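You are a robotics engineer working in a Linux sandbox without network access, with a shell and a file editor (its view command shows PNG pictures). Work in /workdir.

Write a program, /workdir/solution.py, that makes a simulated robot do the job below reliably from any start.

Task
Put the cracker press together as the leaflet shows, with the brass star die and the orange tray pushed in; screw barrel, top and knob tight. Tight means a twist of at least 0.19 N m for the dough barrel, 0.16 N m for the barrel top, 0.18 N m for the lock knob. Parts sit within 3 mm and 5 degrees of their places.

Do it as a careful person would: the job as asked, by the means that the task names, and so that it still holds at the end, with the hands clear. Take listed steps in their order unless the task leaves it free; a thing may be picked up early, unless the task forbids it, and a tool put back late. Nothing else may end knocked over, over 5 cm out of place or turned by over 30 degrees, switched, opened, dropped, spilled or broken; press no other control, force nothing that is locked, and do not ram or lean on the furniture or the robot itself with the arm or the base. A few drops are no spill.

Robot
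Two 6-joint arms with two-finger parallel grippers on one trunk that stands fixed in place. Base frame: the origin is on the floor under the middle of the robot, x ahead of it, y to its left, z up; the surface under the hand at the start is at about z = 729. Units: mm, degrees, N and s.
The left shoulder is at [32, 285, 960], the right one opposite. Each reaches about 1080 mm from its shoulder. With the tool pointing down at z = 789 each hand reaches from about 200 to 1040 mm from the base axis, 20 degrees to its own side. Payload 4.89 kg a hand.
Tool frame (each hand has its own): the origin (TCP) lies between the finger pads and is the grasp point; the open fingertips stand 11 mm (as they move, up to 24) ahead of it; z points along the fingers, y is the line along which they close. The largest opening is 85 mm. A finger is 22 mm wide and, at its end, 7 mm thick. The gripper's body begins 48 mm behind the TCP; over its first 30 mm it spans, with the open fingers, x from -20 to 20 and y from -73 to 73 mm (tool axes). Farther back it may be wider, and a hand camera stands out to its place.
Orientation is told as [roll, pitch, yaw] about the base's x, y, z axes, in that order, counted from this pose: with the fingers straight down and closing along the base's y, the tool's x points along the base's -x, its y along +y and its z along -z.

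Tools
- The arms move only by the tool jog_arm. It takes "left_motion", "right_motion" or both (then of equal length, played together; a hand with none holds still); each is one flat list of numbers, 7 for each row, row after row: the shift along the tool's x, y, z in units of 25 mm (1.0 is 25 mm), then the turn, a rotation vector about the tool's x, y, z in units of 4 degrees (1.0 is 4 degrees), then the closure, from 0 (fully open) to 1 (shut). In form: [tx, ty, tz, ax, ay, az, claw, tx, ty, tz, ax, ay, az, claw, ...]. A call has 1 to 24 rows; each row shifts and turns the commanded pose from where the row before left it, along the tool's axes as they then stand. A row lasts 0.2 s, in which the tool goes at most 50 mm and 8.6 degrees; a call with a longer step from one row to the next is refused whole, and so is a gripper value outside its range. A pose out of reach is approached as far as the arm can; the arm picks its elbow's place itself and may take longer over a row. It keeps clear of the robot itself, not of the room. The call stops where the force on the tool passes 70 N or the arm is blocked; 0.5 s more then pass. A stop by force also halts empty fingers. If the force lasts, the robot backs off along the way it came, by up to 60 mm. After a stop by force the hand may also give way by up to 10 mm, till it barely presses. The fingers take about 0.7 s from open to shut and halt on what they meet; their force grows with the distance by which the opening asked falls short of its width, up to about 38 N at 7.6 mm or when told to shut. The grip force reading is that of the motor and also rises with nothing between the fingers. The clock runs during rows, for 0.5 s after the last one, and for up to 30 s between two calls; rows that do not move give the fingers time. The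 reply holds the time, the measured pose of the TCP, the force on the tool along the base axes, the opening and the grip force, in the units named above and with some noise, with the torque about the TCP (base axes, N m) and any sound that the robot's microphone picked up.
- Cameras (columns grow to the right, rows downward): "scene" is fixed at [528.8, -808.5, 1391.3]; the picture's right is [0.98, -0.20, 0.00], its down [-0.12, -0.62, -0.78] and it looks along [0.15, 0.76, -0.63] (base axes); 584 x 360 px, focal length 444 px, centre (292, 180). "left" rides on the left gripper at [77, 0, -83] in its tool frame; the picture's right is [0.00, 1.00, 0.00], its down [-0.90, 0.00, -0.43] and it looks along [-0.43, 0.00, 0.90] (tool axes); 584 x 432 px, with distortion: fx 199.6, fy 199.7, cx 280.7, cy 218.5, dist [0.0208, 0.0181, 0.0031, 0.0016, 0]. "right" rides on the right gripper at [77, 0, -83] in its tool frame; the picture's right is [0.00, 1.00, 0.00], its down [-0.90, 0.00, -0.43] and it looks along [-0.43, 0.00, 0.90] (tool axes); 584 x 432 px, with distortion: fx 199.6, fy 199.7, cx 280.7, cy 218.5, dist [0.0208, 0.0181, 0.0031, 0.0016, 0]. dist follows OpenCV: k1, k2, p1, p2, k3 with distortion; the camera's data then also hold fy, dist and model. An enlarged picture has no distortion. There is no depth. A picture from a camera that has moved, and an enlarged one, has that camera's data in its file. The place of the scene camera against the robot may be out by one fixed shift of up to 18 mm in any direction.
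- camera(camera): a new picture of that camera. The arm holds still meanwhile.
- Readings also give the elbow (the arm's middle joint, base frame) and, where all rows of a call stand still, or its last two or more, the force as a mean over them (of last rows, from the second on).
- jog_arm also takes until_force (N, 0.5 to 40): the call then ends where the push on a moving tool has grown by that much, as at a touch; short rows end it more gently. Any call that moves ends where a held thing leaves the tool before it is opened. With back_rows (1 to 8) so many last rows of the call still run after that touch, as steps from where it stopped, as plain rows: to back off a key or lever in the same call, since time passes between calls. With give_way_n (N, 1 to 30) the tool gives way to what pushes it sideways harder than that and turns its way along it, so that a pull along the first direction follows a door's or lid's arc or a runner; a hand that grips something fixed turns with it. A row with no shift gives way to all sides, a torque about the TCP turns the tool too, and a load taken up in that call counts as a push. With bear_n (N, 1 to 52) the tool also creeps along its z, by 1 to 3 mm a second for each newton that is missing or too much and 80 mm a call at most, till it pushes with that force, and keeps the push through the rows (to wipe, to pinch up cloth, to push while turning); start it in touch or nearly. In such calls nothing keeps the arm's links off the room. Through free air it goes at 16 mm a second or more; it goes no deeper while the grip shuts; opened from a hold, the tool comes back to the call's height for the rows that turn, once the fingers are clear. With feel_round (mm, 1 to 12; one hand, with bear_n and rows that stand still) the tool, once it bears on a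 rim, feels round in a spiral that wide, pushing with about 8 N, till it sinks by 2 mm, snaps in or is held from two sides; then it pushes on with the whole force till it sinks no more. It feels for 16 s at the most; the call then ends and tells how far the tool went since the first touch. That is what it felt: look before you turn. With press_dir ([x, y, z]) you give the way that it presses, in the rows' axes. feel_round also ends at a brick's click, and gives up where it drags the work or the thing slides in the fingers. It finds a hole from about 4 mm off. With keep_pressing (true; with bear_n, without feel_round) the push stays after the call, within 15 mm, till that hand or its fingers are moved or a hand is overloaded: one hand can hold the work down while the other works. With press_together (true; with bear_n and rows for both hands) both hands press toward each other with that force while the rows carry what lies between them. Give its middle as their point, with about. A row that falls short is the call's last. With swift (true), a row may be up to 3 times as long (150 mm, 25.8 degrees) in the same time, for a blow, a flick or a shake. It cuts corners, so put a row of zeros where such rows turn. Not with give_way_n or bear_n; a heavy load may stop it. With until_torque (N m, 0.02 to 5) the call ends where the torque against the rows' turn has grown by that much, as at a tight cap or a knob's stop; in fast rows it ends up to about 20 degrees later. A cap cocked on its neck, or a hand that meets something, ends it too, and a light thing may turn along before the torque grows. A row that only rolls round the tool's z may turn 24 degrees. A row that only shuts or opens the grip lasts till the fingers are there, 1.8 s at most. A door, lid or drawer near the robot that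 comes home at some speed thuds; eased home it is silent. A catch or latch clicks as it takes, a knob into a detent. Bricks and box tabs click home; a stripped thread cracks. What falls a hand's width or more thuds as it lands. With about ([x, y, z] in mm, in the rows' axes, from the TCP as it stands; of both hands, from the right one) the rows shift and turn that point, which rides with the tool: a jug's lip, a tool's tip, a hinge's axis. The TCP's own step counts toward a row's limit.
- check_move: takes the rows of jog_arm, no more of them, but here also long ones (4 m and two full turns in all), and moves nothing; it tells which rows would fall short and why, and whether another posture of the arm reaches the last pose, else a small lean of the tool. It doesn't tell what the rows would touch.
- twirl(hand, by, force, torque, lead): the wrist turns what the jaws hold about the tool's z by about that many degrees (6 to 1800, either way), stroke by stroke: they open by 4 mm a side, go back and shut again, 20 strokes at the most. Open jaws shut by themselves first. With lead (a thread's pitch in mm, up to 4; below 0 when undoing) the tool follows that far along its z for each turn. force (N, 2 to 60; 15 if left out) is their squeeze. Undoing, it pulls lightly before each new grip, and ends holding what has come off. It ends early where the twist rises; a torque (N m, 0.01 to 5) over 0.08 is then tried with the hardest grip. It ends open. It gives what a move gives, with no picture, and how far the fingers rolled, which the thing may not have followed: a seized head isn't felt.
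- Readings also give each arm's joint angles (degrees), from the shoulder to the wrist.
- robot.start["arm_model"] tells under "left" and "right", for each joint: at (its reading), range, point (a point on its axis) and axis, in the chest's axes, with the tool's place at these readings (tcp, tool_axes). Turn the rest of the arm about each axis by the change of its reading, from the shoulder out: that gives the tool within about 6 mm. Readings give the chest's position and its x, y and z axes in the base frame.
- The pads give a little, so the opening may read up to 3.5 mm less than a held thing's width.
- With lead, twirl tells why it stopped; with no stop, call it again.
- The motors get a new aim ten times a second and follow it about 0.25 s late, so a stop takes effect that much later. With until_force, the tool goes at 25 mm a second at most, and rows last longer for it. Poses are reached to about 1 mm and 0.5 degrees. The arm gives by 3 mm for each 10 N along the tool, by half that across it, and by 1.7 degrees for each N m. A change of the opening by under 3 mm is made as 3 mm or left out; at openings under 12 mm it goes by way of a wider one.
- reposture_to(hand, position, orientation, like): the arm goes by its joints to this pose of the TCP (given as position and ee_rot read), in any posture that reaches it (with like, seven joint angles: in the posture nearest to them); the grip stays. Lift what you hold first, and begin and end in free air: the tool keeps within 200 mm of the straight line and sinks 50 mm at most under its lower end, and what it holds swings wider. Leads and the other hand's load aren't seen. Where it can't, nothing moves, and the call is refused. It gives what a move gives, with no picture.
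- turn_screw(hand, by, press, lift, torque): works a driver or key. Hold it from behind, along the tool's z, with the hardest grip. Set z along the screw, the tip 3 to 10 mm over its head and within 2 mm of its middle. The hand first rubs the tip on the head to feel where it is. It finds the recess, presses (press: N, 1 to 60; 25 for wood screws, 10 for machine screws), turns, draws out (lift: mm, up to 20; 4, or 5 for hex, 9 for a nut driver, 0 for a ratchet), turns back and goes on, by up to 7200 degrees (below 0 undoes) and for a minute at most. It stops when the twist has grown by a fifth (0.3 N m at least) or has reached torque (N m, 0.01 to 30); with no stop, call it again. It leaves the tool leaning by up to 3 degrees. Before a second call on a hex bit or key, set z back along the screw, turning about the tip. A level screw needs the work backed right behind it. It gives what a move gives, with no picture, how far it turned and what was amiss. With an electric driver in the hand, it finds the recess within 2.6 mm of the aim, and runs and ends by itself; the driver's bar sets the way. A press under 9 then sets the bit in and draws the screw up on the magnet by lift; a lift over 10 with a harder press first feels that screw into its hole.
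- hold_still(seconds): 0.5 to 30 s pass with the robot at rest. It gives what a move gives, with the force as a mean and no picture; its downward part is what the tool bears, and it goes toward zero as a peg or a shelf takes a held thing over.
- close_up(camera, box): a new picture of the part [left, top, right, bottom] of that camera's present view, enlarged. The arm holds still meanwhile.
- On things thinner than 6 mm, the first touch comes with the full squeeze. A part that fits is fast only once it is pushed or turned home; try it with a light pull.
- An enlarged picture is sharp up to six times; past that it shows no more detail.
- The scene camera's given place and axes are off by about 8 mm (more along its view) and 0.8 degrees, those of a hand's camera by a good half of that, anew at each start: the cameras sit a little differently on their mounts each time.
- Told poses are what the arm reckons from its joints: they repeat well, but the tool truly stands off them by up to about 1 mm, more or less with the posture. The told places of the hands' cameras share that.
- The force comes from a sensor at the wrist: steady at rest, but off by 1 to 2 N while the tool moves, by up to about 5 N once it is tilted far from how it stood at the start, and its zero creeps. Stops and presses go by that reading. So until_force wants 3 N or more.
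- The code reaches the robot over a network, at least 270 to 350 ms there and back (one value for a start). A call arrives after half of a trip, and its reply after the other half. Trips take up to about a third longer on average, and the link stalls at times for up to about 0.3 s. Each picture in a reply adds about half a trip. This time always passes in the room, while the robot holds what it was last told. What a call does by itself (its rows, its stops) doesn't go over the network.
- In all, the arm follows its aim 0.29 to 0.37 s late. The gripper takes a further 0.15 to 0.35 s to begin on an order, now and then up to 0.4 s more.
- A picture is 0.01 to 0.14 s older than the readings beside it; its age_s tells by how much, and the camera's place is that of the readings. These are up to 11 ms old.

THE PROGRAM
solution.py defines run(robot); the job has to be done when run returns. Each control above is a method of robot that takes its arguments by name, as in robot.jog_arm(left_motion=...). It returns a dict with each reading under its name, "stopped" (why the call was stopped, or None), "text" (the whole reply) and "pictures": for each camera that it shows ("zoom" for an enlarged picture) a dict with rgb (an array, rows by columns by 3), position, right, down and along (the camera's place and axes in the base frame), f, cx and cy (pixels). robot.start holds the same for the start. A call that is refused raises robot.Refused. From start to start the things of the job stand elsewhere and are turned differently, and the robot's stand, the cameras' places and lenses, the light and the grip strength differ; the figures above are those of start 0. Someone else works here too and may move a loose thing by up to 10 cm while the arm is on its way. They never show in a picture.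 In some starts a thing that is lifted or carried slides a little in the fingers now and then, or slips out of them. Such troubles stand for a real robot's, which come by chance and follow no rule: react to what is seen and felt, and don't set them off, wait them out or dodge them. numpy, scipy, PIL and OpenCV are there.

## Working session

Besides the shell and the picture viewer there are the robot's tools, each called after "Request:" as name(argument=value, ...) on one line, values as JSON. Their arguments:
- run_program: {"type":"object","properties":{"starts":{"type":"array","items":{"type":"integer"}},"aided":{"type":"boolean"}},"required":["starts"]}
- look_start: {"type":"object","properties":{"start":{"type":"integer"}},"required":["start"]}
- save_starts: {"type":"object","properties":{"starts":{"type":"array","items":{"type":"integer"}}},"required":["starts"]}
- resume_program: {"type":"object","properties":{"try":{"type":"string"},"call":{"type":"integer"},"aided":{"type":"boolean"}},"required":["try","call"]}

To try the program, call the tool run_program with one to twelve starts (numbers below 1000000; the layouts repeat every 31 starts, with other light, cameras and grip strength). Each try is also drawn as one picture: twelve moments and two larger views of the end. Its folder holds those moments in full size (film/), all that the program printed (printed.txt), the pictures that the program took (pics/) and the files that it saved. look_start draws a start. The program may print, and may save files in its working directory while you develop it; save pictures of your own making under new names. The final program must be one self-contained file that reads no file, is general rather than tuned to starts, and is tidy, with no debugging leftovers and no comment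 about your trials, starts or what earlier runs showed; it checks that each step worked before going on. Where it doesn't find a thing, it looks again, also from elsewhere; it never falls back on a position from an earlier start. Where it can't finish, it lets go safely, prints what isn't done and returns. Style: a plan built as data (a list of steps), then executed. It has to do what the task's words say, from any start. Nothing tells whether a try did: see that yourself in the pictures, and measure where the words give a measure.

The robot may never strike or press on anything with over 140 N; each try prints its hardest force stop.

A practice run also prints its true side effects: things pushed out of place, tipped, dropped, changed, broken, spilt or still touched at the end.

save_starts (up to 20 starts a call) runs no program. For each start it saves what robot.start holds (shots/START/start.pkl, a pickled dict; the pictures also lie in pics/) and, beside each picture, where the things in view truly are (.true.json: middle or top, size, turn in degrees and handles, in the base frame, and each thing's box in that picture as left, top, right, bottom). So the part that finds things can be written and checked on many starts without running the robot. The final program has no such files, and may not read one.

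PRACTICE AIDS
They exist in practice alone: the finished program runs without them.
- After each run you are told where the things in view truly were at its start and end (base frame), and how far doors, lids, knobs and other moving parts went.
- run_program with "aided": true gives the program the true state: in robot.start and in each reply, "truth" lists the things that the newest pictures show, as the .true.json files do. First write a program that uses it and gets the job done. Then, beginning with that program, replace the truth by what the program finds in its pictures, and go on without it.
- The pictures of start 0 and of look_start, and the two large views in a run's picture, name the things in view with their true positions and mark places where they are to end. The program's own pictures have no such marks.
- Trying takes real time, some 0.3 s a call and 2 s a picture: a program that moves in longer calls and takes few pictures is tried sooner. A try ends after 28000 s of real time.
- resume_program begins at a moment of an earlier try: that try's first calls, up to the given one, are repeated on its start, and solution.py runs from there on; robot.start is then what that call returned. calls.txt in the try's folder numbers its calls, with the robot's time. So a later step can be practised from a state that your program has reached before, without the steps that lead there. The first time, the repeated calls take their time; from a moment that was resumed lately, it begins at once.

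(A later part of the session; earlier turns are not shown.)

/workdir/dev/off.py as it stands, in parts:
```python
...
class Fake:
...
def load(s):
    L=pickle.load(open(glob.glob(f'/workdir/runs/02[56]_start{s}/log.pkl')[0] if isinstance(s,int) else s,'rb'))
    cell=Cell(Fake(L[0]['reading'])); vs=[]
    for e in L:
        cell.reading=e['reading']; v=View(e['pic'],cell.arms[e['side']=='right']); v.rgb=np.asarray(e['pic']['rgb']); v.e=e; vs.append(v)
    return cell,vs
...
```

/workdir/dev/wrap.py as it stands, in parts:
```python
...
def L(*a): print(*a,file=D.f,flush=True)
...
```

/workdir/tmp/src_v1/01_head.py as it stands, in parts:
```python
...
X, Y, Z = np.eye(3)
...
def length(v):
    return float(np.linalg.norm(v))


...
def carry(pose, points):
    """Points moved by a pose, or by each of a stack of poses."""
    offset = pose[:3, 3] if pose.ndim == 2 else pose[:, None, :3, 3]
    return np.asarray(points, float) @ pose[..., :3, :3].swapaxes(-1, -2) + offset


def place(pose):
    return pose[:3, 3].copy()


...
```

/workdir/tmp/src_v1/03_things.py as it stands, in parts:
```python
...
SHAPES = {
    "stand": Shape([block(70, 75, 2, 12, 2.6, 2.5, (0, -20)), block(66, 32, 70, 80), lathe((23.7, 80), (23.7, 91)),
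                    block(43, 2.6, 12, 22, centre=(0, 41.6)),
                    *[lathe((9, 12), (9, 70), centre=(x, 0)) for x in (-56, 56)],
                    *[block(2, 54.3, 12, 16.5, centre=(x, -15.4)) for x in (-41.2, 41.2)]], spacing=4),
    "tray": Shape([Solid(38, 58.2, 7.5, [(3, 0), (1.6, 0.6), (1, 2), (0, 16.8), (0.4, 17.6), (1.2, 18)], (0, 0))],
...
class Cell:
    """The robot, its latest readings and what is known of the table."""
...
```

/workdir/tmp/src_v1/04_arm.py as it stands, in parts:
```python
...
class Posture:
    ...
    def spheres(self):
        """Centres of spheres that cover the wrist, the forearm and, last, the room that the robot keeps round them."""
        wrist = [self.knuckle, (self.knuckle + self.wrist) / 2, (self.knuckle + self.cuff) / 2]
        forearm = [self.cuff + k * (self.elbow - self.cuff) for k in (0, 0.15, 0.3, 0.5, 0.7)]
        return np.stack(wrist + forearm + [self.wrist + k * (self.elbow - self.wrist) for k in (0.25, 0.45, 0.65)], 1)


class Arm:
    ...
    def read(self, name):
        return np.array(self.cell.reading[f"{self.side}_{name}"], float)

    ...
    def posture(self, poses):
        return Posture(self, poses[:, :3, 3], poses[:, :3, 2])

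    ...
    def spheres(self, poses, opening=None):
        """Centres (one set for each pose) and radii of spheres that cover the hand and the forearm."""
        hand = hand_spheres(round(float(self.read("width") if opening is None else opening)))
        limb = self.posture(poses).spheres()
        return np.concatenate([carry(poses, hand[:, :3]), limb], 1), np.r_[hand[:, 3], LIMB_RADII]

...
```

```bash
cd /workdir && sed -n '95,303p' src/05*
```

```text
class Tracing:
    """The edges of a thing that one view would show, and the edges that the picture has near them."""

    def __init__(self, view, thing, pose):
        self.view, self.thing = view, thing
        shape = thing.shape
        index, out = shape.seen_from(carry(inverse(pose), place(view.camera)))
        weights = shape.share[index] * np.where(out.any(1), 1, 0.5)
        shown = view.shows(carry(pose, shape.points[index]), thing)
        self.points, self.tangents, self.out = shape.points[index[shown]], shape.tangents[index[shown]], out[shown]
        self.weights = weights[shown] / weights.sum()
        self.rim = self.out.any(1)
        self.scale = view.scale(carry(pose, self.points.mean(0))) if shown.any() else 1
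        self.sigma = np.hypot(0.8, 0.3 * self.scale)

    def measure(self, pose, reach):
        """Find the four likeliest edges within reach mm across each sample, and how the samples move with the pose."""
        view, points = self.view, carry(pose, self.points)
        spots = view.project(points)
        along = unit(view.project(carry(pose, self.points + 0.1 * self.tangents)) - spots)
        across = along[:, ::-1] * (-1, 1)
        across[((view.project(carry(pose, self.points + self.out)) - spots) * across).sum(1) < 0] *= -1
        span = int(np.clip(reach * self.scale, 3, 50)) + 3
        lines = spots[:, None] + np.arange(-span, span + 1)[:, None] * across[:, None]
        aside = np.clip(0.6 * self.scale, 1.3, 4)
        strips = sample(view.tones, [lines + k * aside * along[:, None] for k in (-1, 0, 1)])
        tones = strips.mean(0)
        slope = np.linalg.norm(np.diff(tones, axis=1), axis=2)
        skew = (strips[2] - strips[0]) / (2 * aside)
        peak, skew = slope[:, 2:-2], ((skew[:, 2:-3] + skew[:, 3:-2]) ** 2).sum(2)
        clear = (peak >= slope[:, 1:-3]) * (peak > slope[:, 3:-1]) * peak ** 2 / (peak ** 2 + skew + view.faint ** 2)
        rise = np.diff(np.log(slope + 1e-4) + (tones[:, 1:, 0] + tones[:, :-1, 0]) / 2, axis=1)
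        before, after = rise[:, 1:-2], rise[:, 2:-1]
        fraction = np.clip((before + after) / np.maximum(before - after, 0.05) / 2, -1.5, 1.5)
        offsets = np.arange(2.5 - span, span - 2) + fraction
        like = np.sqrt(view.likeness(self.thing.name, tones, (1, SHADE)))
        apt = np.where(self.rim[:, None], (0.15 + like[:, :-5]) * (1 - 0.6 * like[:, 5:]), 0.6) * clear * peak ** 0.3
        best = np.argsort(-apt, axis=1)[:, :4]
        self.offsets, self.clear, self.apt = (np.take_along_axis(a, best, 1) for a in (offsets, clear, apt))
        self.inner, self.across = like[:, span - 3], across
        local = carry(inverse(view.camera), points)
        pull = np.c_[across, -(across * local[:, :2]).sum(1) / local[:, 2]] * view.f / local[:, 2:]
        self.by_camera = -np.c_[pull, np.radians(np.cross(local, pull))]
        pull = pull @ view.camera[:3, :3].T
        self.by_pose = np.c_[pull, np.radians(np.cross(points - carry(pose, self.thing.shape.middle), pull))]

    def targets(self, expected, reach):
        """Where each sample's edge likely lies, given where it is expected, and the weight that this deserves."""
        sigma = max(self.sigma, 0.5 * reach * self.scale)
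        odds = self.apt * np.exp(-0.5 * ((self.offsets - expected[:, None]) / sigma) ** 2) + 1e-12
        total = odds.sum(1)
        return (odds * self.offsets).sum(1) / total, 20 * self.weights * total / (total + 0.1) / (self.sigma * sigma)

    def agreement(self):
        """The shares of the edges that are found in place, and of the outline that has the thing's colour."""
        found = (self.clear * np.exp(-0.25 * (self.offsets / self.sigma) ** 2)).max(1)
        weights = self.weights / ((self.across @ self.across.T) ** 4 @ self.weights + 0.05)
        return np.average(found, weights=weights), np.average(self.inner, weights=weights * self.rim + 1e-9)


def trace(thing, pose, views):
    middle = carry(pose, thing.shape.middle)
    tracings = [Tracing(view, thing, pose) for view in views
                if view.frames(view.project(middle), thing.shape.radius * view.scale(middle))]
    return [tracing for tracing in tracings if tracing.weights.sum() > 0.1]


def fit(thing, pose, views, leeway=FREE, reach=6.0, whole=0.25, calibrate=()):
    """Draw a pose to the edges within reach in the views, and with it the camera mounts of the arms to calibrate.

    Returns the pose and how well the views bear it out, from 0 to 1; for full marks
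    one of them has to show the share whole of the thing's edges.
    """
    arms = list(calibrate)
    leeway = np.concatenate([leeway, *[(3, 3, 6, 0.5, 0.5, 0.5)] * len(arms), *[[view.doubt] * 2 for view in views]])
    stiffness = np.diag(leeway ** -2.0)
    if thing.carrier:
        axes = np.kron(np.eye(2), thing.carrier.pose[:3, :3])
        stiffness[:6, :6] = axes @ stiffness[:6, :6] @ axes.T
    state = np.concatenate([np.zeros(6), *[arm.mount for arm in arms], np.zeros(2 * len(views))])
    mounts, drifts = state[6:6 + 6 * len(arms)].reshape(-1, 6), state[6 + 6 * len(arms):].reshape(-1, 2)
    for k, reach in enumerate(np.geomspace(reach, 0.6, 7)):
        for view, drift in zip(views, drifts):
            view.adjust(drift)
        if k in (0, 2, 5):
            tracings = trace(thing, pose, views)
        for tracing in tracings:
            tracing.measure(pose, reach)
        slopes = [np.hstack([t.by_pose, *[t.by_camera * (arm is t.view.arm) for arm in arms],
                             *[t.by_camera[:, :2] * (view is t.view) for view in views]]) for t in tracings]
        step = np.zeros(len(state))
        for narrowing in (1, 0.9, 0.8, 0.7, 0.6):
            matrix, vector = stiffness.copy(), -stiffness @ state
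            for tracing, slope in zip(tracings, slopes):
                targets, weights = tracing.targets(slope @ step, reach * narrowing)
                matrix += slope.T @ (slope * weights[:, None])
                vector += slope.T @ (targets * weights)
            step = np.linalg.solve(matrix, vector)
        state += step
        pose = nudge(step[:6], carry(pose, thing.shape.middle)) @ pose
        for arm, mount in zip(arms, mounts):
            arm.mount = mount.copy()
    shares = np.array([tracing.weights.sum() for tracing in tracings])
    edges, colour = shares @ np.reshape([tracing.agreement() for tracing in tracings], (-1, 2)) / (shares.sum() + 0.02)
    return pose, edges * min(1, 0.2 + 1.6 * colour) * min(1, shares.max(initial=0) / whole)


def best_fit(thing, poses, views, leeway=FREE, reach=6.0, whole=0.25):
    """The best fit from several poses; in doubt the thing is taken to be upright."""
    fits = [fit(thing, pose, views, leeway, reach, whole) for pose in poses]
    return max(fits, key=lambda found: found[1] - 0.003 * np.sqrt(tilt(found[0])), default=(None, 0))


def twins(thing, pose):
    """A pose, and those that could be mistaken for it."""
    middle = thing.shape.middle
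    poses = [pose]
    if 3 < tilt(pose) < 50:
        poses.append(swing(pose[:3, 2], Z, carry(pose, middle)) @ pose)
    if 180 in RESTS[thing.name]:
        poses.append(pose @ turn(X, 180, middle))
    if thing.name == "handle":
        poses += [pose @ turn(X, angle, middle) for angle in (-60, -30, 30, 60, 90)]
    if thing.name == "star die":
        poses += [pose @ turn(Z, angle) for angle in (-20, 20)]
    return poses


def ground(cell, thing, low, high, pitch):
    """A grid of points between two corners of the table, each on what a thing would rest on there."""
    grid = np.moveaxis(np.mgrid[low[0]:high[0]:pitch, low[1]:high[1]:pitch, 0:1], 0, -1)[:, :, 0] + cell.table * Z
    levels = np.full(grid.shape[:2], BOARD.height / 2)
    for solid in cell.stand.shape.solids[:2] if thing.name in FITTINGS else ():
        top = solid.corners[:, 2].max()
        levels[solid.distance(carry(inverse(cell.stand.pose), grid + top * Z)) < 1] = top
    return grid + levels[..., None] * Z


def likely_spots(thing, views, grid, pitch):
    """The points of a grid where the views show a thing's colour and are not blank."""
    votes, voters = np.zeros((2, *grid.shape[:2]))
    window = (int(max(3, 1.5 * thing.shape.radius / pitch)),) * 2
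    for view in views:
        spots = view.project(grid)
        tones, framed = sample(view.tones, spots), view.frames(spots)
        contrast = np.maximum(cv2.blur(tones ** 2, window) - cv2.blur(tones, window) ** 2, 0).sum(2)
        votes += framed * view.likeness(thing.name, tones) * np.minimum(contrast / 0.006, 1)
        voters += framed
    votes = ndimage.gaussian_filter(votes / (voters + 0.3), 0.5 * thing.shape.solids[0].corners[:, 1].std() / pitch)
    likely = votes > 0.25 * votes.max()
    return grid[likely], votes[likely] / (votes.max() + 1e-9)


def outline_scores(view, ridges, shape, turns, spots):
    """For each spot of a shape's first solid and each turn about that, how much of its outline lies on edges."""
    points = shape.points - shape.solids[0].middle
    eyes = (place(view.camera) - spots.mean(0)) @ turns
    a, b = (eyes @ side.T > (points * side).sum(1) for side in (shape.left, shape.right))
    running = np.cumsum(shape.share * np.where(a != b, 1, 0.5 * (shape.sharp & a)), axis=1)
    index = np.array([np.searchsorted(row, row[-1] * np.arange(0.01, 1, 0.02)) for row in running])
    points, tangents = points[index] @ turns.swapaxes(1, 2), shape.tangents[index] @ turns.swapaxes(1, 2)
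    along = view.project(points + spots.mean(0) + tangents) - view.project(points + spots.mean(0))
    way = np.round(np.arctan2(along[..., 1], along[..., 0]) * 8 / np.pi).astype(int) % 8
    local, origins = (np.float32(v @ view.camera[:3, :3]) for v in (points, spots - place(view.camera)))
    x, y, z = (local[..., k] + origins[:, k, None, None] for k in range(3))
    small = ridges.shape[2] / view.size[0]
    column, row = (np.clip(v / z * float(view.f * small) + float((c + 0.5) * small + 1), 0, n + 1).astype(np.int32)
                   for v, c, n in zip((x, y), view.centre, ridges.shape[:0:-1]))
    return np.pad(ridges, ((0, 0), (1, 1), (1, 1)), constant_values=0.2)[way, row, column].mean(2)


def guesses(thing, views, low, high, pitch):
    """Rough poses of a thing that rests somewhere between two corners of the table, the likeliest first."""
    shape, cell = thing.shape, views[0].arm.cell
    anchor = shape.solids[0].middle
    ridges = functools.cache(lambda v: v.ridges(max(2, 0.8 * pitch * v.scale(np.r_[(low + high) / 2, cell.table]))))
    found = []
    for rest in RESTS[thing.name]:
        yaws = np.arange(0, 360 if rest % 180 else SYMMETRY[thing.name], np.clip(600 / shape.radius, 3, 20))
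        turns = np.array([turn(Z, yaw) @ turn(X, rest) for yaw in yaws])
        height = -carry(turns[0], shape.corners - anchor)[:, 2].min()
        spots, votes = likely_spots(thing, views, ground(cell, thing, low, high, pitch) + height * Z, pitch)
        patches = (spots[:, :2] - low) // 140 @ (1, 100)
        for patch in np.unique(patches):
            some = spots[patches == patch]
            nearest = sorted(views, key=lambda v: np.abs(v.project(some.mean(0)) / v.size - 0.5).max())[:3]
            scores = np.mean([outline_scores(v, ridges(v), shape, turns[:, :3, :3], some) for v in nearest], 0)
            found += zip(scores.max(1) * votes[patches == patch] ** 0.2, some, turns[scores.argmax(1)])
    chosen = []
    for _, spot, turned in sorted(found, key=lambda guess: -guess[0])[:500]:
        pose = shift(spot) @ turned @ shift(-anchor)
        new = all(length(carry(pose - other, shape.middle)) > 2.5 * pitch
                  or angle_between(pose[:3, 2], other[:3, 2]) > 25 for other in chosen)
        if new and (shape is BOARD or cell.clearance(carry(pose, shape.skin), 0, [thing]) > -8):
            chosen.append(pose)
            yield pose


def search(thing, views, low, high, leeway=FREE):
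    """The best pose of a thing between two corners of the table, and how well the views bear it out."""
    pitch = np.clip(thing.shape.radius / 10, 3, 8)
    for view in views:
        view.adjust(np.zeros(2))
    rough = guesses(thing, views, np.asarray(low, float), np.asarray(high, float), pitch)
    pose, _ = best_fit(thing, list(itertools.islice(rough, 6)), views, leeway, 1.6 * pitch, 0.7)
    return best_fit(thing, [] if pose is None else twins(thing, pose), views, leeway, 4, 0.7)
```

```bash
cd /workdir && bash dev/lg 045_start27 9 | grep -v 'anchor_views\|stand' | awk '!(/pin_down/ && c++%3){print}' | cut -c1-140 | head -50
```

```text
== 9 put the handle on the shank 405 cpu 40
 #130 pin_down handle q 0.85 [998.1 -71.4 8.2] tilt 1.0 yaw 91.3 err [0.1 -0.4 0.2] tilt 0 yaw 91.0
417 1098s r shove.grip 1 [951.4 -202.1 99.3] [-10. 43.3 -120.9] F [-0.4 0.1 -0.1] Tz -0.11 w 0.0 
418 1103s r shove.travel 24 [997.1 -132.5 98.8] [14.5 -31.4 -1.7] F [-0.1 0.4 1.] Tz -0.12 w 0.0 
419 1106s r shove.travel 6 [1003.7 -123.2 71.] [0.1 -35.1 17.3] F [-1.3 0.7 1.5] Tz -0.18 w 0.0 
420 1109s r reach_for.glide 14 [1030.4 -114.3 30.] [0.1 -35.1 17.3] F [-0.1 0.9 1.4] Tz -0.17 w 0.0 5 
421 1115s r shove.glide 22 [988.8 -79.8 30.6] [0.1 -35.1 17.3] F [0.8 0.7 0.7] Tz -0.19 w 0.0 5 
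422 1118s r shove.glide 8 [961.4 -89. 70.6] [0.1 -35.1 17.3] F [0.9 1. 0.2] Tz -0.15 w 0.0 
 #133 pin_down handle q 0.70 [969.4 -57.6 8.9] tilt 4.3 yaw 93.2 err [-0.6 -0.6 0.8] tilt 0 yaw 93.0
427 1130s r shove.grip 1 [945.2 -195.4 105.5] [-25.4 35.9 -144.3] F [0.4 0.7 -0.7] Tz -0.05 w 0.0 
428 1136s r shove.travel 24 [921.2 -94.6 89.3] [17.9 -14.3 -12.2] F [0.4 1. 0.4] Tz -0.09 w 0.0 
429 1139s r shove.travel 8 [915.3 -67.7 85.] [-0.1 -20.3 22.3] F [0.3 0.5 0.3] Tz -0.09 w 0.0 
430 1142s r reach_for.glide 14 [930.6 -61.1 37.8] [-0.1 -19.8 22.3] F [-0.7 0.3 1.] Tz -0.09 w 0.0 5 
431 1148s r shove.glide 22 [985.6 -61.1 39.] [-0.1 -19.8 22.3] F [-1.7 0.5 3.8] Tz -0.09 w 0.0 5 
432 1150s r shove.glide 8 [970.5 -67.9 84.7] [-0.1 -19.8 22.3] F [-0.2 0.5 0.5] Tz -0.11 w 0.0 
 #136 pin_down handle q 0.28 [999.6 -41.7 13.1] tilt 84.4 yaw 99.5 err [-5.4 15.3 5.1] tilt 0 yaw 92.0
 #139 search handle q 0.82 [1005.9 -57.1 7.5] tilt 0.4 yaw 92.1 err [0.9 -0.1 -0.5] tilt 0 yaw 92.0
 #140 pin_down handle q 0.84 [1005.2 -57.6 8.1] tilt 0.5 yaw 92.1 err [0.2 -0.6 0.1] tilt 0 yaw 92.0
449 1190s r shove.grip 1 [939.8 -180.2 98.2] [-7.3 44. -126.9] F [-0.3 0.3 0.2] Tz -0.12 w 0.0 
450 1196s r shove.travel 24 [997.8 -101.9 98.5] [18.4 -30.5 -6.7] F [-0.3 -0.1 0.6] Tz -0.08 w 0.0 
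451 1199s r shove.travel 7 [1008.4 -87.4 70.9] [0.1 -35.1 19.2] F [0.3 0.6 1.] Tz -0.13 w 0.0 
452 1202s r reach_for.glide 13 [1035.2 -77.7 30.7] [0.1 -35.1 19.2] F [-0.2 0.7 0.9] Tz -0.16 w 0.0 5 
453 1208s r shove.glide 22 [984.9 -59.8 30.8] [0.1 -35.1 19.1] F [1.2 0.8 2.6] Tz -0.12 w 0.0 5 
454 1210s r shove.glide 8 [957.2 -68.4 71.6] [0.1 -35.1 19.2] F [0.2 0.3 0.8] Tz -0.11 w 0.0 
 #143 pin_down handle q 0.16 [979.5 -55. 10.] tilt 15.2 yaw 77.6 err [12.5 -2. 1.9] tilt 0 yaw 93.0
 #146 search handle q 0.75 [966.4 -53.1 8.5] tilt 9.1 yaw 93.5 err [-0.6 -0.1 0.5] tilt 0 yaw 93.0
 #147 pin_down handle q 0.66 [966.8 -53.4 7.7] tilt 4.2 yaw 93.4 err [-0.2 -0.4 -0.3] tilt 0 yaw 93.0
470 1248s r shove.grip 1 [907.5 -178.4 101.7] [-13.6 42.4 -131.4] F [0.1 0.2 -0.2] Tz -0.08 w 0.0 
471 1254s r shove.travel 24 [911. -84.6 87.2] [15.3 -17.1 -6.] F [-0.1 0. 0.5] Tz -0.06 w 0.0 
472 1256s r shove.travel 7 [911.6 -63.9 84.1] [-0.2 -20.1 22.8] F [-0.2 0.6 0.2] Tz -0.1 w 0.0 
473 1260s r reach_for.glide 14 [928.1 -56.9 36.] [-0.2 -20.1 22.7] F [-0.1 0.5 2.] Tz -0.07 w 0.0 5 
474 1266s r shove.glide 22 [982.4 -56.6 36.8] [-0.2 -20.2 22.8] F [-1.1 0.1 3.4] Tz -0.05 w 0.0 5 
475 1268s r shove.glide 8 [966.6 -63.2 83.5] [-0.2 -20.2 22.7] F [0.3 0.9 0.7] Tz -0.11 w 0.0 
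 #150 pin_down handle q 0.15 [943.1 -70.8 1.4] tilt 1.3 yaw 93.0 err [-63.9 -17.8 -6.6] tilt 0 yaw 93.0
 #153 search handle q 0.81 [1007.3 -53.2 7.7] tilt 0.2 yaw 93.3 err [0.3 -0.2 -0.3] tilt 0 yaw 93.0
 #154 pin_down handle q 0.83 [1006.7 -53.5 8.] tilt 0.9 yaw 93.3 err [-0.3 -0.5 0.] tilt 0 yaw 93.0
491 1309s r shove.grip 1 [952.2 -175.3 105.5] [-25.5 35.7 -145.8] F [-0.3 0.1 -0.3] Tz -0.09 w 0.0 
492 1315s r shove.travel 24 [1001.1 -120.9 105.5] [24.6 -24.4 -17.5] F [-0.3 0.9 0.7] Tz -0.17 w 0.0 
493 1318s r shove.travel 9 [1013.3 -106.5 71.2] [0.3 -34.9 18.1] F [-0.5 0.6 1.] Tz -0.16 w 0.0 
494 1321s r reach_for.glide 14 [1040.6 -97.3 29.7] [0.3 -34.9 18.1] F [-0.8 1.2 0.3] Tz -0.21 w 0.0 5 
495 1327s r shove.glide 22 [999.2 -61.5 30.7] [0.3 -34.9 18.1] F [0.1 0.9 1.2] Tz -0.18 w 0.0 5 
496 1329s r shove.glide 8 [972. -70. 71.4] [0.3 -34.9 18.1] F [-0.4 0.5 0.1] Tz -0.15 w 0.0 
 #157 pin_down handle q 0.85 [982.8 -45.6 8.3] tilt 0.2 yaw 81.0 err [-0.2 -0.6 0.3] tilt 0 yaw 81.0
502 1344s r shove.grip 1 [966. -186.7 98.6] [-1. 44.4 -108.2] F [0.2 -0.2 0.2] Tz -0.04 w 0.0 
503 1350s r shove.travel 24 [855.8 -90.9 99.] [9.7 -19.6 6.] F [-0.2 0.4 0.2] Tz -0.09 w 0.0 
504 1353s r shove.travel 8 [924. -42.6 83.] [0.1 -20.1 23.7] F [-0.3 0.4 1.] Tz -0.08 w 0.0 
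505 1356s r reach_for.glide 13 [939.6 -36.2 36.5] [0.1 -20.1 23.7] F [0.3 1. 0.6] Tz -0.09 w 0.0 5 
506 1362s r shove.glide 22 [991.8 -54.5 37.8] [0.1 -20.2 23.7] F [-1. 1.1 4.3] Tz -0.09 w 0.0 5 
507 1364s r shove.glide 8 [976.1 -62. 84.3] [0.1 -20.1 23.7] F [-0.4 0.5 0.3] Tz -0.09 w 0.0 
 #160 pin_down handle q 0.62 [1016.1 -57.8 4.8] tilt 76.1 yaw -100.1 err [2.1 -1.8 -3.2] tilt 0 yaw 80.0
```

```bash
cd /workdir && nproc && ls shots | tr '\n' ' ' && cat > dev/q1.py <<'E'
exec(open('/workdir/dev/off.py').read())
P=pickle.load(open('/workdir/runs/045_start26/dev.pkl','rb'))
v=[v for v in P['views'] if v['state']['n']==114][0]; S=v['state']
cell=Cell(Fake(S['reading'])); l,r=cell.arms; print(place(r.pose),r.pose[:3,2],S['reading']['right_elbow'],r.posture(r.pose[None]).elbow)
for p in ((865,139),(840,90),(822.6,55.6),(813,37)):
    pose=l.pose; pose[:3,3]=(*p,S['table']+34.4)
    a,ra=l.spheres(pose[None]); b,rb=r.spheres(r.pose[None]); d=cdist(a[0],b[0])-ra[:,None]-rb; i,j=np.unravel_index(d.argmin(),d.shape)
    print(p,d.min(),i-len(ra),j-len(rb),a[0,i],b[0,j])
E
python dev/q1.py; grep -h -o "row [0-9]*: [a-z' ]*;" runs/0[34]*/log.txt | sed 's/row [0-9]*//' | sort | uniq -c
```

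```text
2
0 1 10 11 12 13 14 15 2 3 4 5 6 7 8 9 [702.1  66.5 889.8] [ 0.8   0.19 -0.57] [317.8, -250.0, 1251.8] [[ 321.77 -255.69 1251.73]]
(865, 139) 50.687546362973535 -11 -73 [764.72 155.92 998.2 ] [669.8  107.77 920.65]
(840, 90) 13.882246197633506 -11 -15 [741.05 113.12 998.24] [650.75  53.13 974.94]
(822.6, 55.6) -13.75439742825671 -11 -15 [724.83  83.09 998.26] [650.75  53.13 974.94]
(813, 37) -26.388384573562902 -11 -15 [715.97  66.85 998.28] [650.75  53.13 974.94]
     15 : the arm would meet the other arm;
     18 : the arm would meet the robot's body;
```

```bash
cd /workdir && sed -n '1,94p' src/05*; ls runs/*/dev.pkl | sed 's/runs\///; s/\/dev.pkl//' | tr '\n' ' '
```

```text
# ------------------------------------------------------------------ vision

# How far a fit may take a pose: along x, y and z, and round them; for a carried thing, in its carrier's axes.
FREE = (20, 20, 20, 25, 25, 25)
LEVEL = (20, 20, 20, 0.01, 0.01, 25)
FLAT = (20, 20, 0.01, 0.01, 0.01, 25)
SHIFTING = (3, 3, 3, 0.01, 0.01, 0.01)
FIXED = (0.01,) * 6
SETTLED = (20, 20, 20, 0.3, 0.3, 1)
HELD = (4, 4, 4, 0.5, 1.5, 0.5)
SLIDING = (20, 4, 20, 0.5, 25, 0.5)


def sample(image, spots):
    """The image at an array of (column, row) spots."""
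    spots = np.asarray(spots, np.float32)
    flat = np.resize(spots, (spots.size // 2000 + 1, 1000, 2))
    values = cv2.remap(image, flat, None, cv2.INTER_LINEAR, borderMode=cv2.BORDER_REPLICATE)
    return values.reshape(-1, 3)[:spots.size // 2].reshape(*spots.shape[:-1], 3)


class View:
    """An undistorted picture from a hand's camera."""

    def __init__(self, picture, arm):
        self.arm = arm
        self.f, self.centre = picture["f"], np.array([picture["cx"], picture["cy"]]) - 0.5
        self.told = shift(picture["position"])
        self.told[:3, :3] = Rotation.from_matrix(np.c_[picture["right"], picture["down"], picture["along"]]).as_matrix()
        r, g, b = cv2.split(np.log(cv2.GaussianBlur(np.asarray(picture["rgb"], np.float32), (0, 0), 0.9) + 8))
        self.tones = cv2.merge([(r + g + b) / 3, r - g, b - g])
        self.size = np.array(r.shape[::-1])
        self.faint = max(0.008, 2 * np.median(np.linalg.norm(np.diff(self.tones[::9], axis=1), axis=2)))
        arms = [a.spheres(a.pose[None]) for a in arm.cell.arms]
        arms = np.vstack([np.c_[centres[0], radii + 1.5] for centres, radii in arms])
        self.arms = arms[carry(inverse(self.told), arms[:, :3])[:, 2] > arms[:, 3]]
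        self.doubt = 0.6
        self.adjust(np.zeros(2))

    def adjust(self, drift):
        """Set the camera's pose from its mount and from how far this one picture is taken to be off sideways."""
        self.camera = self.told @ nudge(self.arm.mount) @ shift(*drift, 0)

    def anchor(self):
        """Keep the camera where the latest fit has put it."""
        self.told, self.doubt = self.camera @ inverse(nudge(self.arm.mount)), 0.05

    def scale(self, point):
        """Pixels to the mm at a point."""
        return self.f / max(carry(inverse(self.camera), point)[2], 20)

    def project(self, points):
        local = carry(inverse(self.camera), points)
        return local[..., :2] / np.maximum(local[..., 2:], 1) * self.f + self.centre

    def frames(self, spots, margin=-3):
        return ((spots > -margin) & (spots < self.size + margin - 1)).all(-1)

    def shows(self, points, thing=None):
        """Which points are in the picture and hidden neither by an arm nor by any other thing."""
        shown = self.frames(self.project(points))
        eye, points = place(self.camera), points[shown]
        rays, centres = unit(points - eye), self.arms[:, :3] - eye
        along = rays @ centres.T
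        nearest = np.minimum(along, np.linalg.norm(points - eye, axis=1)[:, None])
        clear = ((centres ** 2).sum(1) + nearest * (nearest - 2 * along) > self.arms[:, 3] ** 2).all(1)
        for other in self.arm.cell.things.values():
            if other is not thing and other.pose is not None and other.shape is not BOARD:
                near = clear & (np.linalg.norm(np.cross(rays, other.middle - eye), axis=1) < other.shape.radius)
                if near.any():
                    local = carry(inverse(other.pose), np.vstack([eye, points[near]]))
                    clear[near] = ~other.shape.crossed(local[1:], local[0] - local[1:], -1.2)
        shown[shown] = clear
        return shown

    def likeness(self, name, tones, lights=(1,)):
        """How much tones look like a thing in any of some lights, from 0 to 1."""
        mean, spread = np.array(TINTS[name])
        misfits = [((((tones - self.arm.cast) / light - mean) / spread) ** 2).sum(-1) for light in lights]
        return np.exp(-0.5 * np.min(misfits, 0))

    def ridges(self, slack):
        """For eight directions, a map of how clear an edge runs that way within slack pixels."""
        small = cv2.resize(self.tones, None, fx=2 / slack, fy=2 / slack, interpolation=cv2.INTER_AREA)
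        down, right = np.gradient(small, axis=(0, 1))
        xx, xy, yy = [cv2.transform(a * b, np.ones((1, 3))) for a, b in ((right, right), (right, down), (down, down))]
        power = xx + yy + 1e-9
        maps = []
        for angle in np.radians(np.arange(0, 180, 22.5, dtype=np.float32)):
            c, s = np.cos(angle), np.sin(angle)
            clear = np.maximum(4 * (s * s * xx - 2 * s * c * xy + c * c * yy) - 3 * power, 0) / (power + 0.035 ** 2)
            maps.append(cv2.blur(cv2.dilate(clear, np.ones((3, 3), np.uint8)), (3, 3)))
        return np.array(maps)
028_start0 028_start15 029_start14 029_start2 029_start3 029_start7 030_start14 030_start2 030_start3 030_start7 031_start14 032_start14 033_start14 034_start2 035_start6 035_start8 035_start9 036_start9 037_start9 038_start124 038_start125 038_start126 038_start127 038_start128 038_start129 038_start131 038_start132 039_start124 039_start125 039_start126 039_start129 039_start134 039_start135 039_start136 039_start137 039_start139 040_start158 040_start159 040_start161 040_start162 040_start163 040_start164 040_start168 040_start169 041_start189 041_start195 041_start200 042_start16 042_start17 042_start18 042_start19 042_start199 042_start20 045_start22 045_start26 045_start27 045_start28 045_start29 
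```

Request:
save_starts(starts=[16,17,18,19,20,21,22,23,24,25,26,27,28,29,30])

```text
shots/16: start.pkl, pics/000_scene.true.json, pics/000_right.true.json, pics/000_left.true.json
shots/17: start.pkl, pics/000_scene.true.json, pics/000_right.true.json, pics/000_left.true.json
shots/18: start.pkl, pics/000_scene.true.json, pics/000_right.true.json, pics/000_left.true.json
shots/19: start.pkl, pics/000_scene.true.json, pics/000_right.true.json, pics/000_left.true.json
shots/20: start.pkl, pics/000_scene.true.json, pics/000_right.true.json, pics/000_left.true.json
shots/21: start.pkl, pics/000_scene.true.json, pics/000_right.true.json, pics/000_left.true.json
shots/22: start.pkl, pics/000_scene.true.json, pics/000_right.true.json, pics/000_left.true.json
shots/23: start.pkl, pics/000_scene.true.json, pics/000_right.true.json, pics/000_left.true.json
shots/24: start.pkl, pics/000_scene.true.json, pics/000_right.true.json, pics/000_left.true.json
shots/25: start.pkl, pics/000_scene.true.json, pics/000_right.true.json, pics/000_left.true.json
shots/26: start.pkl, pics/000_scene.true.json, pics/000_right.true.json, pics/000_left.true.json
shots/27: start.pkl, pics/000_scene.true.json, pics/000_right.true.json, pics/000_left.true.json
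shots/28: start.pkl, pics/000_scene.true.json, pics/000_right.true.json, pics/000_left.true.json
shots/29: start.pkl, pics/000_scene.true.json, pics/000_right.true.json, pics/000_left.true.json
shots/30: start.pkl, pics/000_scene.true.json, pics/000_right.true.json, pics/000_left.true.json
```

```bash
cd /workdir && cat > dev/lay.py <<'E'
import json,glob,numpy as np,pickle
np.set_printoptions(precision=0,suppress=True,linewidth=200)
TN={'press stand':'stand','catch tray':'tray','barrel top':'top','plunger handle':'handle','lock knob':'knob','dough barrel':'barrel','press leaflet':'leaflet'}
Ls=[]
for s in range(31):
    T={}; B=[]
    for f in glob.glob(f'/workdir/shots/{s}/pics/*.true.json'):
        d=json.load(open(f)); d=d if isinstance(d,list) else d.get('things',d)
        for t in d:
            if 'centre' not in t: continue
            if t['name']=='press parts board': B.append(t)
            else: T[TN.get(t['name'],t['name'])]=t
    for b in B: T['left board' if b['centre'][1]>T['stand']['centre'][1] else 'right board']=b
    Ls.append({n:(np.array(t['centre']),t.get('yaw'),t.get('tilt')) for n,t in T.items()})
pickle.dump(Ls,open('/workdir/tmp/layouts.pkl','wb'))
c=lambda L:(L['left board'][0]+L['right board'][0])/2
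G=[L for L in Ls if 'left board' in L and 'right board' in L]; print(len(G)); C=np.array([c(L) for L in G]); print('centre',C.min(0),C.max(0))
for n in ['left board','right board','leaflet','stand','tray','star die','ribbon die','plunger','barrel','top','handle','knob']:
    ref=lambda L:c(L) if 'board' in n or n in('leaflet','stand') else L['left board' if n in('tray','star die','ribbon die','plunger') else 'right board'][0]
    A=np.array([L[n][0]-ref(L) for L in G if n in L])[:,:2]; X=np.array([L[n][0] for L in G if n in L])
    print(n,len(A),A.mean(0),A.std(0),A.min(0),A.max(0),'xmax',X[:,0].max(),'tilts',sorted(round(L[n][2] or 0) for L in G if n in L and (L[n][2] or 0)>2))
print([round(L['stand'][1]) for L in G]); print([round(L['leaflet'][1]) for L in G if 'leaflet' in L]); print(sorted({n for L in Ls for n in L if 'mailer' not in n}))
E
python dev/lay.py; sed -n '40,70p' dev/off.py
```

```text
29
centre [ 710. -116.  726.] [850. 218. 744.]
left board 29 [  7. 226.] [21. 12.] [-40. 206.] [ 54. 250.] xmax 864.0 tilts []
right board 29 [  -7. -226.] [21. 12.] [ -54. -250.] [  40. -206.] xmax 838.0 tilts []
    if os.path.exists(f):
        D=pickle.load(open(f,'rb'))
        for a,m,c in zip(cell.arms,D['m'],D['c']): a.mount,a.cast=m,c
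        for n,p in D['p'].items():
            if n==upto: break
            cell.things[n].put(p)
        cell.table=D['p']['stand'][2,3]
        for v in vs: v.adjust(np.zeros(2))
        return cell,sv,cv
    st=cell.things['stand']
    pose,q=search(st,sv,(520,-480),(1080,600),LEVEL)
    pose,q=fit(st,pose,vs,LEVEL,10,cell.arms); pose,q=fit(st,pose,vs,LEVEL,3,cell.arms); st.pose=pose; cell.table=pose[2,3]
    for arm in cell.arms:
        g=np.vstack([v.tones[::8,::8].reshape(-1,3) for v in vs if v.arm is arm]); g=g[vs[0].likeness('table',g+vs[0].arm.cast)>0.2]
        arm.cast=(np.median(g,0)-TINTS['table'][0])*(0,1,1)
    for n,th in cell.things.items():
        if n=='stand': continue
        lo,hi=[520,-480],[1080,600]
        if n=='left board': lo[1]=st.middle[1]
        if n=='right board': hi[1]=st.middle[1]
        if n=='leaflet': lo,hi=(980,st.middle[1]-150),(1150,st.middle[1]+150)
        th.pose,q=search(th,sv,lo,hi,LEVEL if 'board' in n else FREE)
    pickle.dump(dict(m=[a.mount for a in cell.arms],c=[a.cast for a in cell.arms],p={n:t.pose for n,t in cell.things.items()}),open(f,'wb'))
    return prep(s,upto)Traceback (most recent call last):
  File "/workdir/dev/lay.py", line 20, in <module>
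    A=np.array([L[n][0]-ref(L) for L in G if n in L])[:,:2]; X=np.array([L[n][0] for L in G if n in L])
      ~~~~~~~~~~~~~~~~~~~~~~~~~~~~~~~~~~~~~~~~~~~~~~~^^^^^^
IndexError: too many indices for array: array is 1-dimensional, but 2 were indexed
```

```bash
cd /workdir && sed -i "s/'right board','leaflet','stand','tray'/'right board','stand','tray'/" dev/lay.py && cat >> dev/lay.py <<'E'
from scipy.spatial.transform import Rotation
for f in sorted(glob.glob('/workdir/runs/04[025]*/dev.pkl')):
    S=pickle.load(open(f,'rb'))['states'][1]; T={n:v[0] for n,v in S['things'].items()}; m=(T['left board']+T['right board'])[:3,3]/2
    d=(T['left board']-T['right board'])[:3,3]
    print(f[18:26],m[:2],T['leaflet'][:3,3]-m,round(np.degrees(np.arctan2(T['leaflet'][1,0],T['leaflet'][0,0]))),round(np.degrees(np.arctan2(d[1],d[0]))),end=' | ')
E
python dev/lay.py
```

```text
29
centre [ 710. -116.  726.] [850. 218. 744.]
left board 29 [  7. 226.] [21. 12.] [-40. 206.] [ 54. 250.] xmax 864.0 tilts []
right board 29 [  -7. -226.] [21. 12.] [ -54. -250.] [  40. -206.] xmax 838.0 tilts []
stand 29 [34. -2.] [59. 14.] [-88. -30.] [131.  26.] xmax 917.0 tilts []
tray 29 [74. 81.] [36. 18.] [ 1. 29.] [135. 107.] xmax 951.0 tilts [6, 6, 7, 7, 8, 9]
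star die 29 [-11. -64.] [96. 37.] [-162. -141.] [154.  27.] xmax 927.0 tilts [14, 15, 15, 16, 16, 21, 22, 23, 23]
ribbon die 29 [-88.  46.] [ 7. 12.] [-100.   14.] [-71.  71.] xmax 769.0 tilts []
plunger 29 [ 69. -35.] [90. 65.] [-108. -203.] [227. 115.] xmax 1044.0 tilts [75, 97, 97, 97, 97]
barrel 29 [66. -2.] [91. 62.] [-148. -107.] [222. 146.] xmax 969.0 tilts [87, 88, 88, 88, 88, 88, 89, 90, 90, 90, 94, 94, 94, 94, 94, 94, 94, 94, 94, 94, 94, 94, 94, 95, 95, 97, 98, 99, 100]
top 29 [  0. -21.] [83. 65.] [-145. -119.] [148.  93.] xmax 931.0 tilts [10, 11, 13, 13, 14, 15, 15, 17, 17]
handle 29 [-74.  17.] [82. 64.] [-164. -100.] [160. 123.] xmax 998.0 tilts [6, 7, 7, 8, 10, 12]
knob 29 [-27.  -6.] [90. 72.] [-151. -115.] [158. 123.] xmax 912.0 tilts [31, 40, 41, 44, 46, 48]
[-174, 97, 89, -9, -69, 13, -86, -90, -169, -100, -57, 3, -80, 165, -96, -170, -16, -115, -26, -89, 88, -72, -6, 94, 153, -99, -84, -8, -91]
[]
['barrel', 'handle', 'knob', 'left board', 'plunger', 'ribbon die', 'right board', 'stand', 'star die', 'top', 'tray']
start158 [745.  13.] [239. -40.   6.] -96 86 | start159 [772.  84.] [237. -27.   6.] -88 92 | start161 [739. -72.] [ 214. -144.    6.] -88 81 | start162 [850. -57.] [196. -32.  21.] 95 87 | start163 [733. 217.] [272.  14.   6.] -76 101 | start164 [822. -30.] [220. -55.   7.] -87 88 | start168 [829.  58.] [208.  21.   5.] -88 88 | start169 [774.  -9.] [ 222. -101.    6.] -92 76 | start16/ [739. -46.] [230. -68.   6.] -94 87 | start17/ [712.  48.] [232. -41.   6.] -87 92 | start18/ [715.  11.] [195. -69.   6.] -96 92 | start19/ [782.  13.] [164. 148.   6.] -90 99 | start199 [829.  58.] [209.  21.   5.] -88 88 | start20/ [792.  61.] [219.  13.   6.] -92 86 | start22/ [816.  22.] [239. -71.  10.] 86 82 | start26/ [785.   4.] [238. -79.   6.] -95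 95 | start27/ [838. 147.] [206.  75.  20.] 93 90 | start28/ [724. -73.] [ 228. -102.    6.] -100 86 | start29/ [710. -14.] [187.  65.   6.] -88 92 | 
```

```bash
cd /workdir && cat > dev/q2.py <<'E'
exec(open('/workdir/dev/off.py').read())
for f in sorted(glob.glob('/workdir/runs/0[34]*/dev.pkl')):
    P=pickle.load(open(f,'rb'))
    if 1 not in P['states'] or 0 not in P['states']: continue
    S=P['states'][1]; p=S['things']['leaflet'][0]; t=[v['truth']['press leaflet'] for v in P['views'] if 'press leaflet' in v['truth']]
    e=carry(p,SHAPES['leaflet'].middle)-t[0]['centre'] if t else np.zeros(3)
    q=[round(x['q'],2) for x in P['fits'] if x['name']=='leaflet']
    if p[1,0]>0 or length(e)>8 or q[-1]<0.6: print(f[14:26],p[:3,1],e,q)
E
python dev/q2.py
```

```text
030_start14/ [ 0.5  -0.02  0.87] [-22.66   0.84   0.9 ] [np.float64(0.56), np.float64(0.65)]
030_start2/d [ 0.49 -0.08  0.87] [-22.5    3.1    0.57] [np.float64(0.51), np.float64(0.61)]
030_start3/d [ 0.5  -0.05  0.87] [-22.24   2.63   0.58] [np.float64(0.42), np.float64(0.66)]
030_start7/d [-0.45 -0.13  0.88] [-176.4   -21.82   17.2 ] [np.float64(0.49), np.float64(0.52)]
035_start6/d [0.5  0.02 0.87] [-22.19  -0.45   1.51] [np.float64(0.52), np.float64(0.72)]
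035_start8/d [0.48 0.12 0.87] [-21.92  -6.49   1.53] [np.float64(0.54), np.float64(0.66)]
035_start9/d [0.5  0.02 0.87] [-22.38  -0.75   0.75] [np.float64(0.55), np.float64(0.64)]
038_start124 [0.5  0.01 0.87] [-23.11   0.03   1.38] [np.float64(0.45), np.float64(0.61)]
038_start125 [0.49 0.08 0.87] [-22.3   -3.66   1.94] [np.float64(0.53), np.float64(0.65)]
038_start126 [ 0.49 -0.08  0.87] [-22.96   2.7    0.06] [np.float64(0.49), np.float64(0.61)]
038_start127 [ 0.49 -0.05  0.87] [-22.68   2.18   1.28] [np.float64(0.55), np.float64(0.67)]
038_start128 [0.5  0.02 0.87] [-22.66  -0.99   1.22] [np.float64(0.53), np.float64(0.63)]
038_start129 [ 0.5  -0.02  0.87] [-23.24   0.59   1.42] [np.float64(0.56), np.float64(0.67)]
038_start131 [-0.46 -0.12  0.88] [-176.86  -20.65   18.26] [np.float64(0.49), np.float64(0.51)]
038_start132 [0.48 0.12 0.87] [-21.91  -5.71  -0.34] [np.float64(0.58), np.float64(0.67)]
039_start124 [0.5  0.01 0.87] [-23.37  -0.06   1.66] [np.float64(0.45), np.float64(0.61)]
039_start125 [0.49 0.08 0.87] [-22.33  -3.81   1.82] [np.float64(0.53), np.float64(0.65)]
039_start126 [ 0.49 -0.08  0.87] [-22.95   2.75   0.09] [np.float64(0.5), np.float64(0.61)]
039_start129 [ 0.5  -0.02  0.87] [-23.11   0.5    1.47] [np.float64(0.54), np.float64(0.67)]
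039_start134 [-0.48  0.16  0.87] [-163.73   49.03   -0.8 ] [np.float64(0.42), np.float64(0.43)]
039_start135 [0.49 0.1  0.87] [-21.2  -4.6   1.1] [np.float64(0.51), np.float64(0.68)]
039_start136 [0.49 0.09 0.87] [-22.48  -3.85   1.71] [np.float64(0.55), np.float64(0.66)]
039_start137 [0.5  0.02 0.87] [-22.36  -0.72   0.66] [np.float64(0.5), np.float64(0.62)]
039_start139 [0.5  0.04 0.87] [-22.47  -1.61   0.65] [np.float64(0.54), np.float64(0.64)]
040_start158 [ 0.5  -0.05  0.87] [-22.06   2.65   1.22] [np.float64(0.53), np.float64(0.69)]
040_start159 [0.5  0.02 0.87] [-22.39  -0.63  -0.05] [np.float64(0.58), np.float64(0.65)]
040_start161 [0.5  0.02 0.87] [-23.05  -0.8    2.53] [np.float64(0.65), np.float64(0.73)]
040_start162 [-0.44 -0.12  0.89] [-173.99  -20.76   21.38] [np.float64(0.5), np.float64(0.51)]
040_start163 [0.49 0.12 0.87] [-23.22  -6.22   3.36] [np.float64(0.5), np.float64(0.66)]
040_start164 [0.5  0.02 0.87] [-23.01  -1.44   1.63] [np.float64(0.52), np.float64(0.62)]
040_start168 [0.5  0.02 0.87] [-22.41  -0.93  -0.34] [np.float64(0.55), np.float64(0.64)]
040_start169 [ 0.5  -0.02  0.87] [-22.77   1.57   0.19] [np.float64(0.55), np.float64(0.69)]
041_start189 [ 0.49 -0.05  0.87] [-21.95   3.26   0.63] [np.float64(0.52), np.float64(0.68)]
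041_start195 [0.5  0.02 0.87] [-22.1   -0.61   0.81] [np.float64(0.51), np.float64(0.62)]
041_start200 [ 0.5  -0.02  0.87] [-23.33   1.07   1.54] [np.float64(0.54), np.float64(0.71)]
045_start22/ [-0.52 -0.    0.86] [-177.25   10.63    2.91] [np.float64(0.44), np.float64(0.51), np.float64(0.62)]
045_start26/ [ 0.5  -0.04  0.87] [-22.66   1.37   1.47] [np.float64(0.49), np.float64(0.59)]
045_start27/ [-0.47 -0.09  0.88] [-179.93  -12.69   16.7 ] [np.float64(0.4), np.float64(0.51)]
045_start28/ [ 0.49 -0.09  0.87] [-22.73   4.43   0.6 ] [np.float64(0.53), np.float64(0.63)]
045_start29/ [0.5  0.02 0.87] [-22.03  -0.77   1.74] [np.float64(0.67), np.float64(0.78), np.float64(0.96)]
```

```bash
cd /workdir && cat dev/ed.py dev/see.py
```

```text
import glob
def sub(f,a,b,n=1):
    f=f if '/' in f else glob.glob(f'/workdir/src/{f}*')[0]
    s=open(f).read(); assert a in s,(f,a); open(f,'w').write(s.replace(a,b,n))
def cut(f,a,b,new):
    f=f if '/' in f else glob.glob(f'/workdir/src/{f}*')[0]
    s=open(f).read(); i=s.index(a); j=s.index(b,i+1) if b else len(s); open(f,'w').write(s[:i]+new+s[j:])
exec(open('/workdir/dev/off.py').read())
class Run:
    def __init__(s,name): s.D=pickle.load(open(f'/workdir/runs/{name}/dev.pkl','rb')); s.fits=s.D['fits']
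    def cell(s,S,cell=None):
        cell=cell or Cell(Fake(S['reading'])); cell.reading=S['reading']; cell.table,cell.left_wall=S['table'],S['wall']
        for n,(o,c) in S['things'].items():
            t=cell.things[n]; t.offset=o; t.carrier=None if c is None else cell.things.get(c) or cell.arms[c=='right']
        for arm,d in zip(cell.arms,S['arms']):
            arm.__dict__.update(d); arm.load=next((t for t in cell.things.values() if t.carrier is arm),None); arm.span=arm.read('width')
        return cell
    def views(s,ids):
        cell=None; vs=[]
        for i in ids:
            e=s.D['views'][i]; cell=s.cell(e['state'],cell); rgb=cv2.imdecode(e['pic']['rgb'],1)[...,::-1].copy()
            v=View(dict(e['pic'],rgb=rgb),cell.arms[e['side']=='right']); v.rgb=rgb; v.truth=e['truth']; vs.append(v)
        return cell,vs
    def fit(s,k):
        f=s.fits[k]; cell,vs=s.views([i for i,_ in f['views']])
        for v,(_,c) in zip(vs,f['views']): v.camera=c
        return cell,vs,cell.things[f['name']],f
if __name__=='__main__':
    ims=[]; size=int(os.environ.get('S',300))
    for a in sys.argv[1:]:
        if 'start' in a: R=Run(a); continue
        cell,vs,th,f=R.fit(int(a))
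        for v in vs[:4]:
            im=overlay(v,[] if 'RAW' in os.environ else [(th,f['pose'])]) if 'FULL' in os.environ else crop(v,th,f['pose'],size)
            cv2.putText(im,f"{a} {f['q']:.2f}",(3,14),0,0.5,(255,0,255)); ims.append(im)
    grid(ims,cols=int(os.environ.get('C',5)))
```

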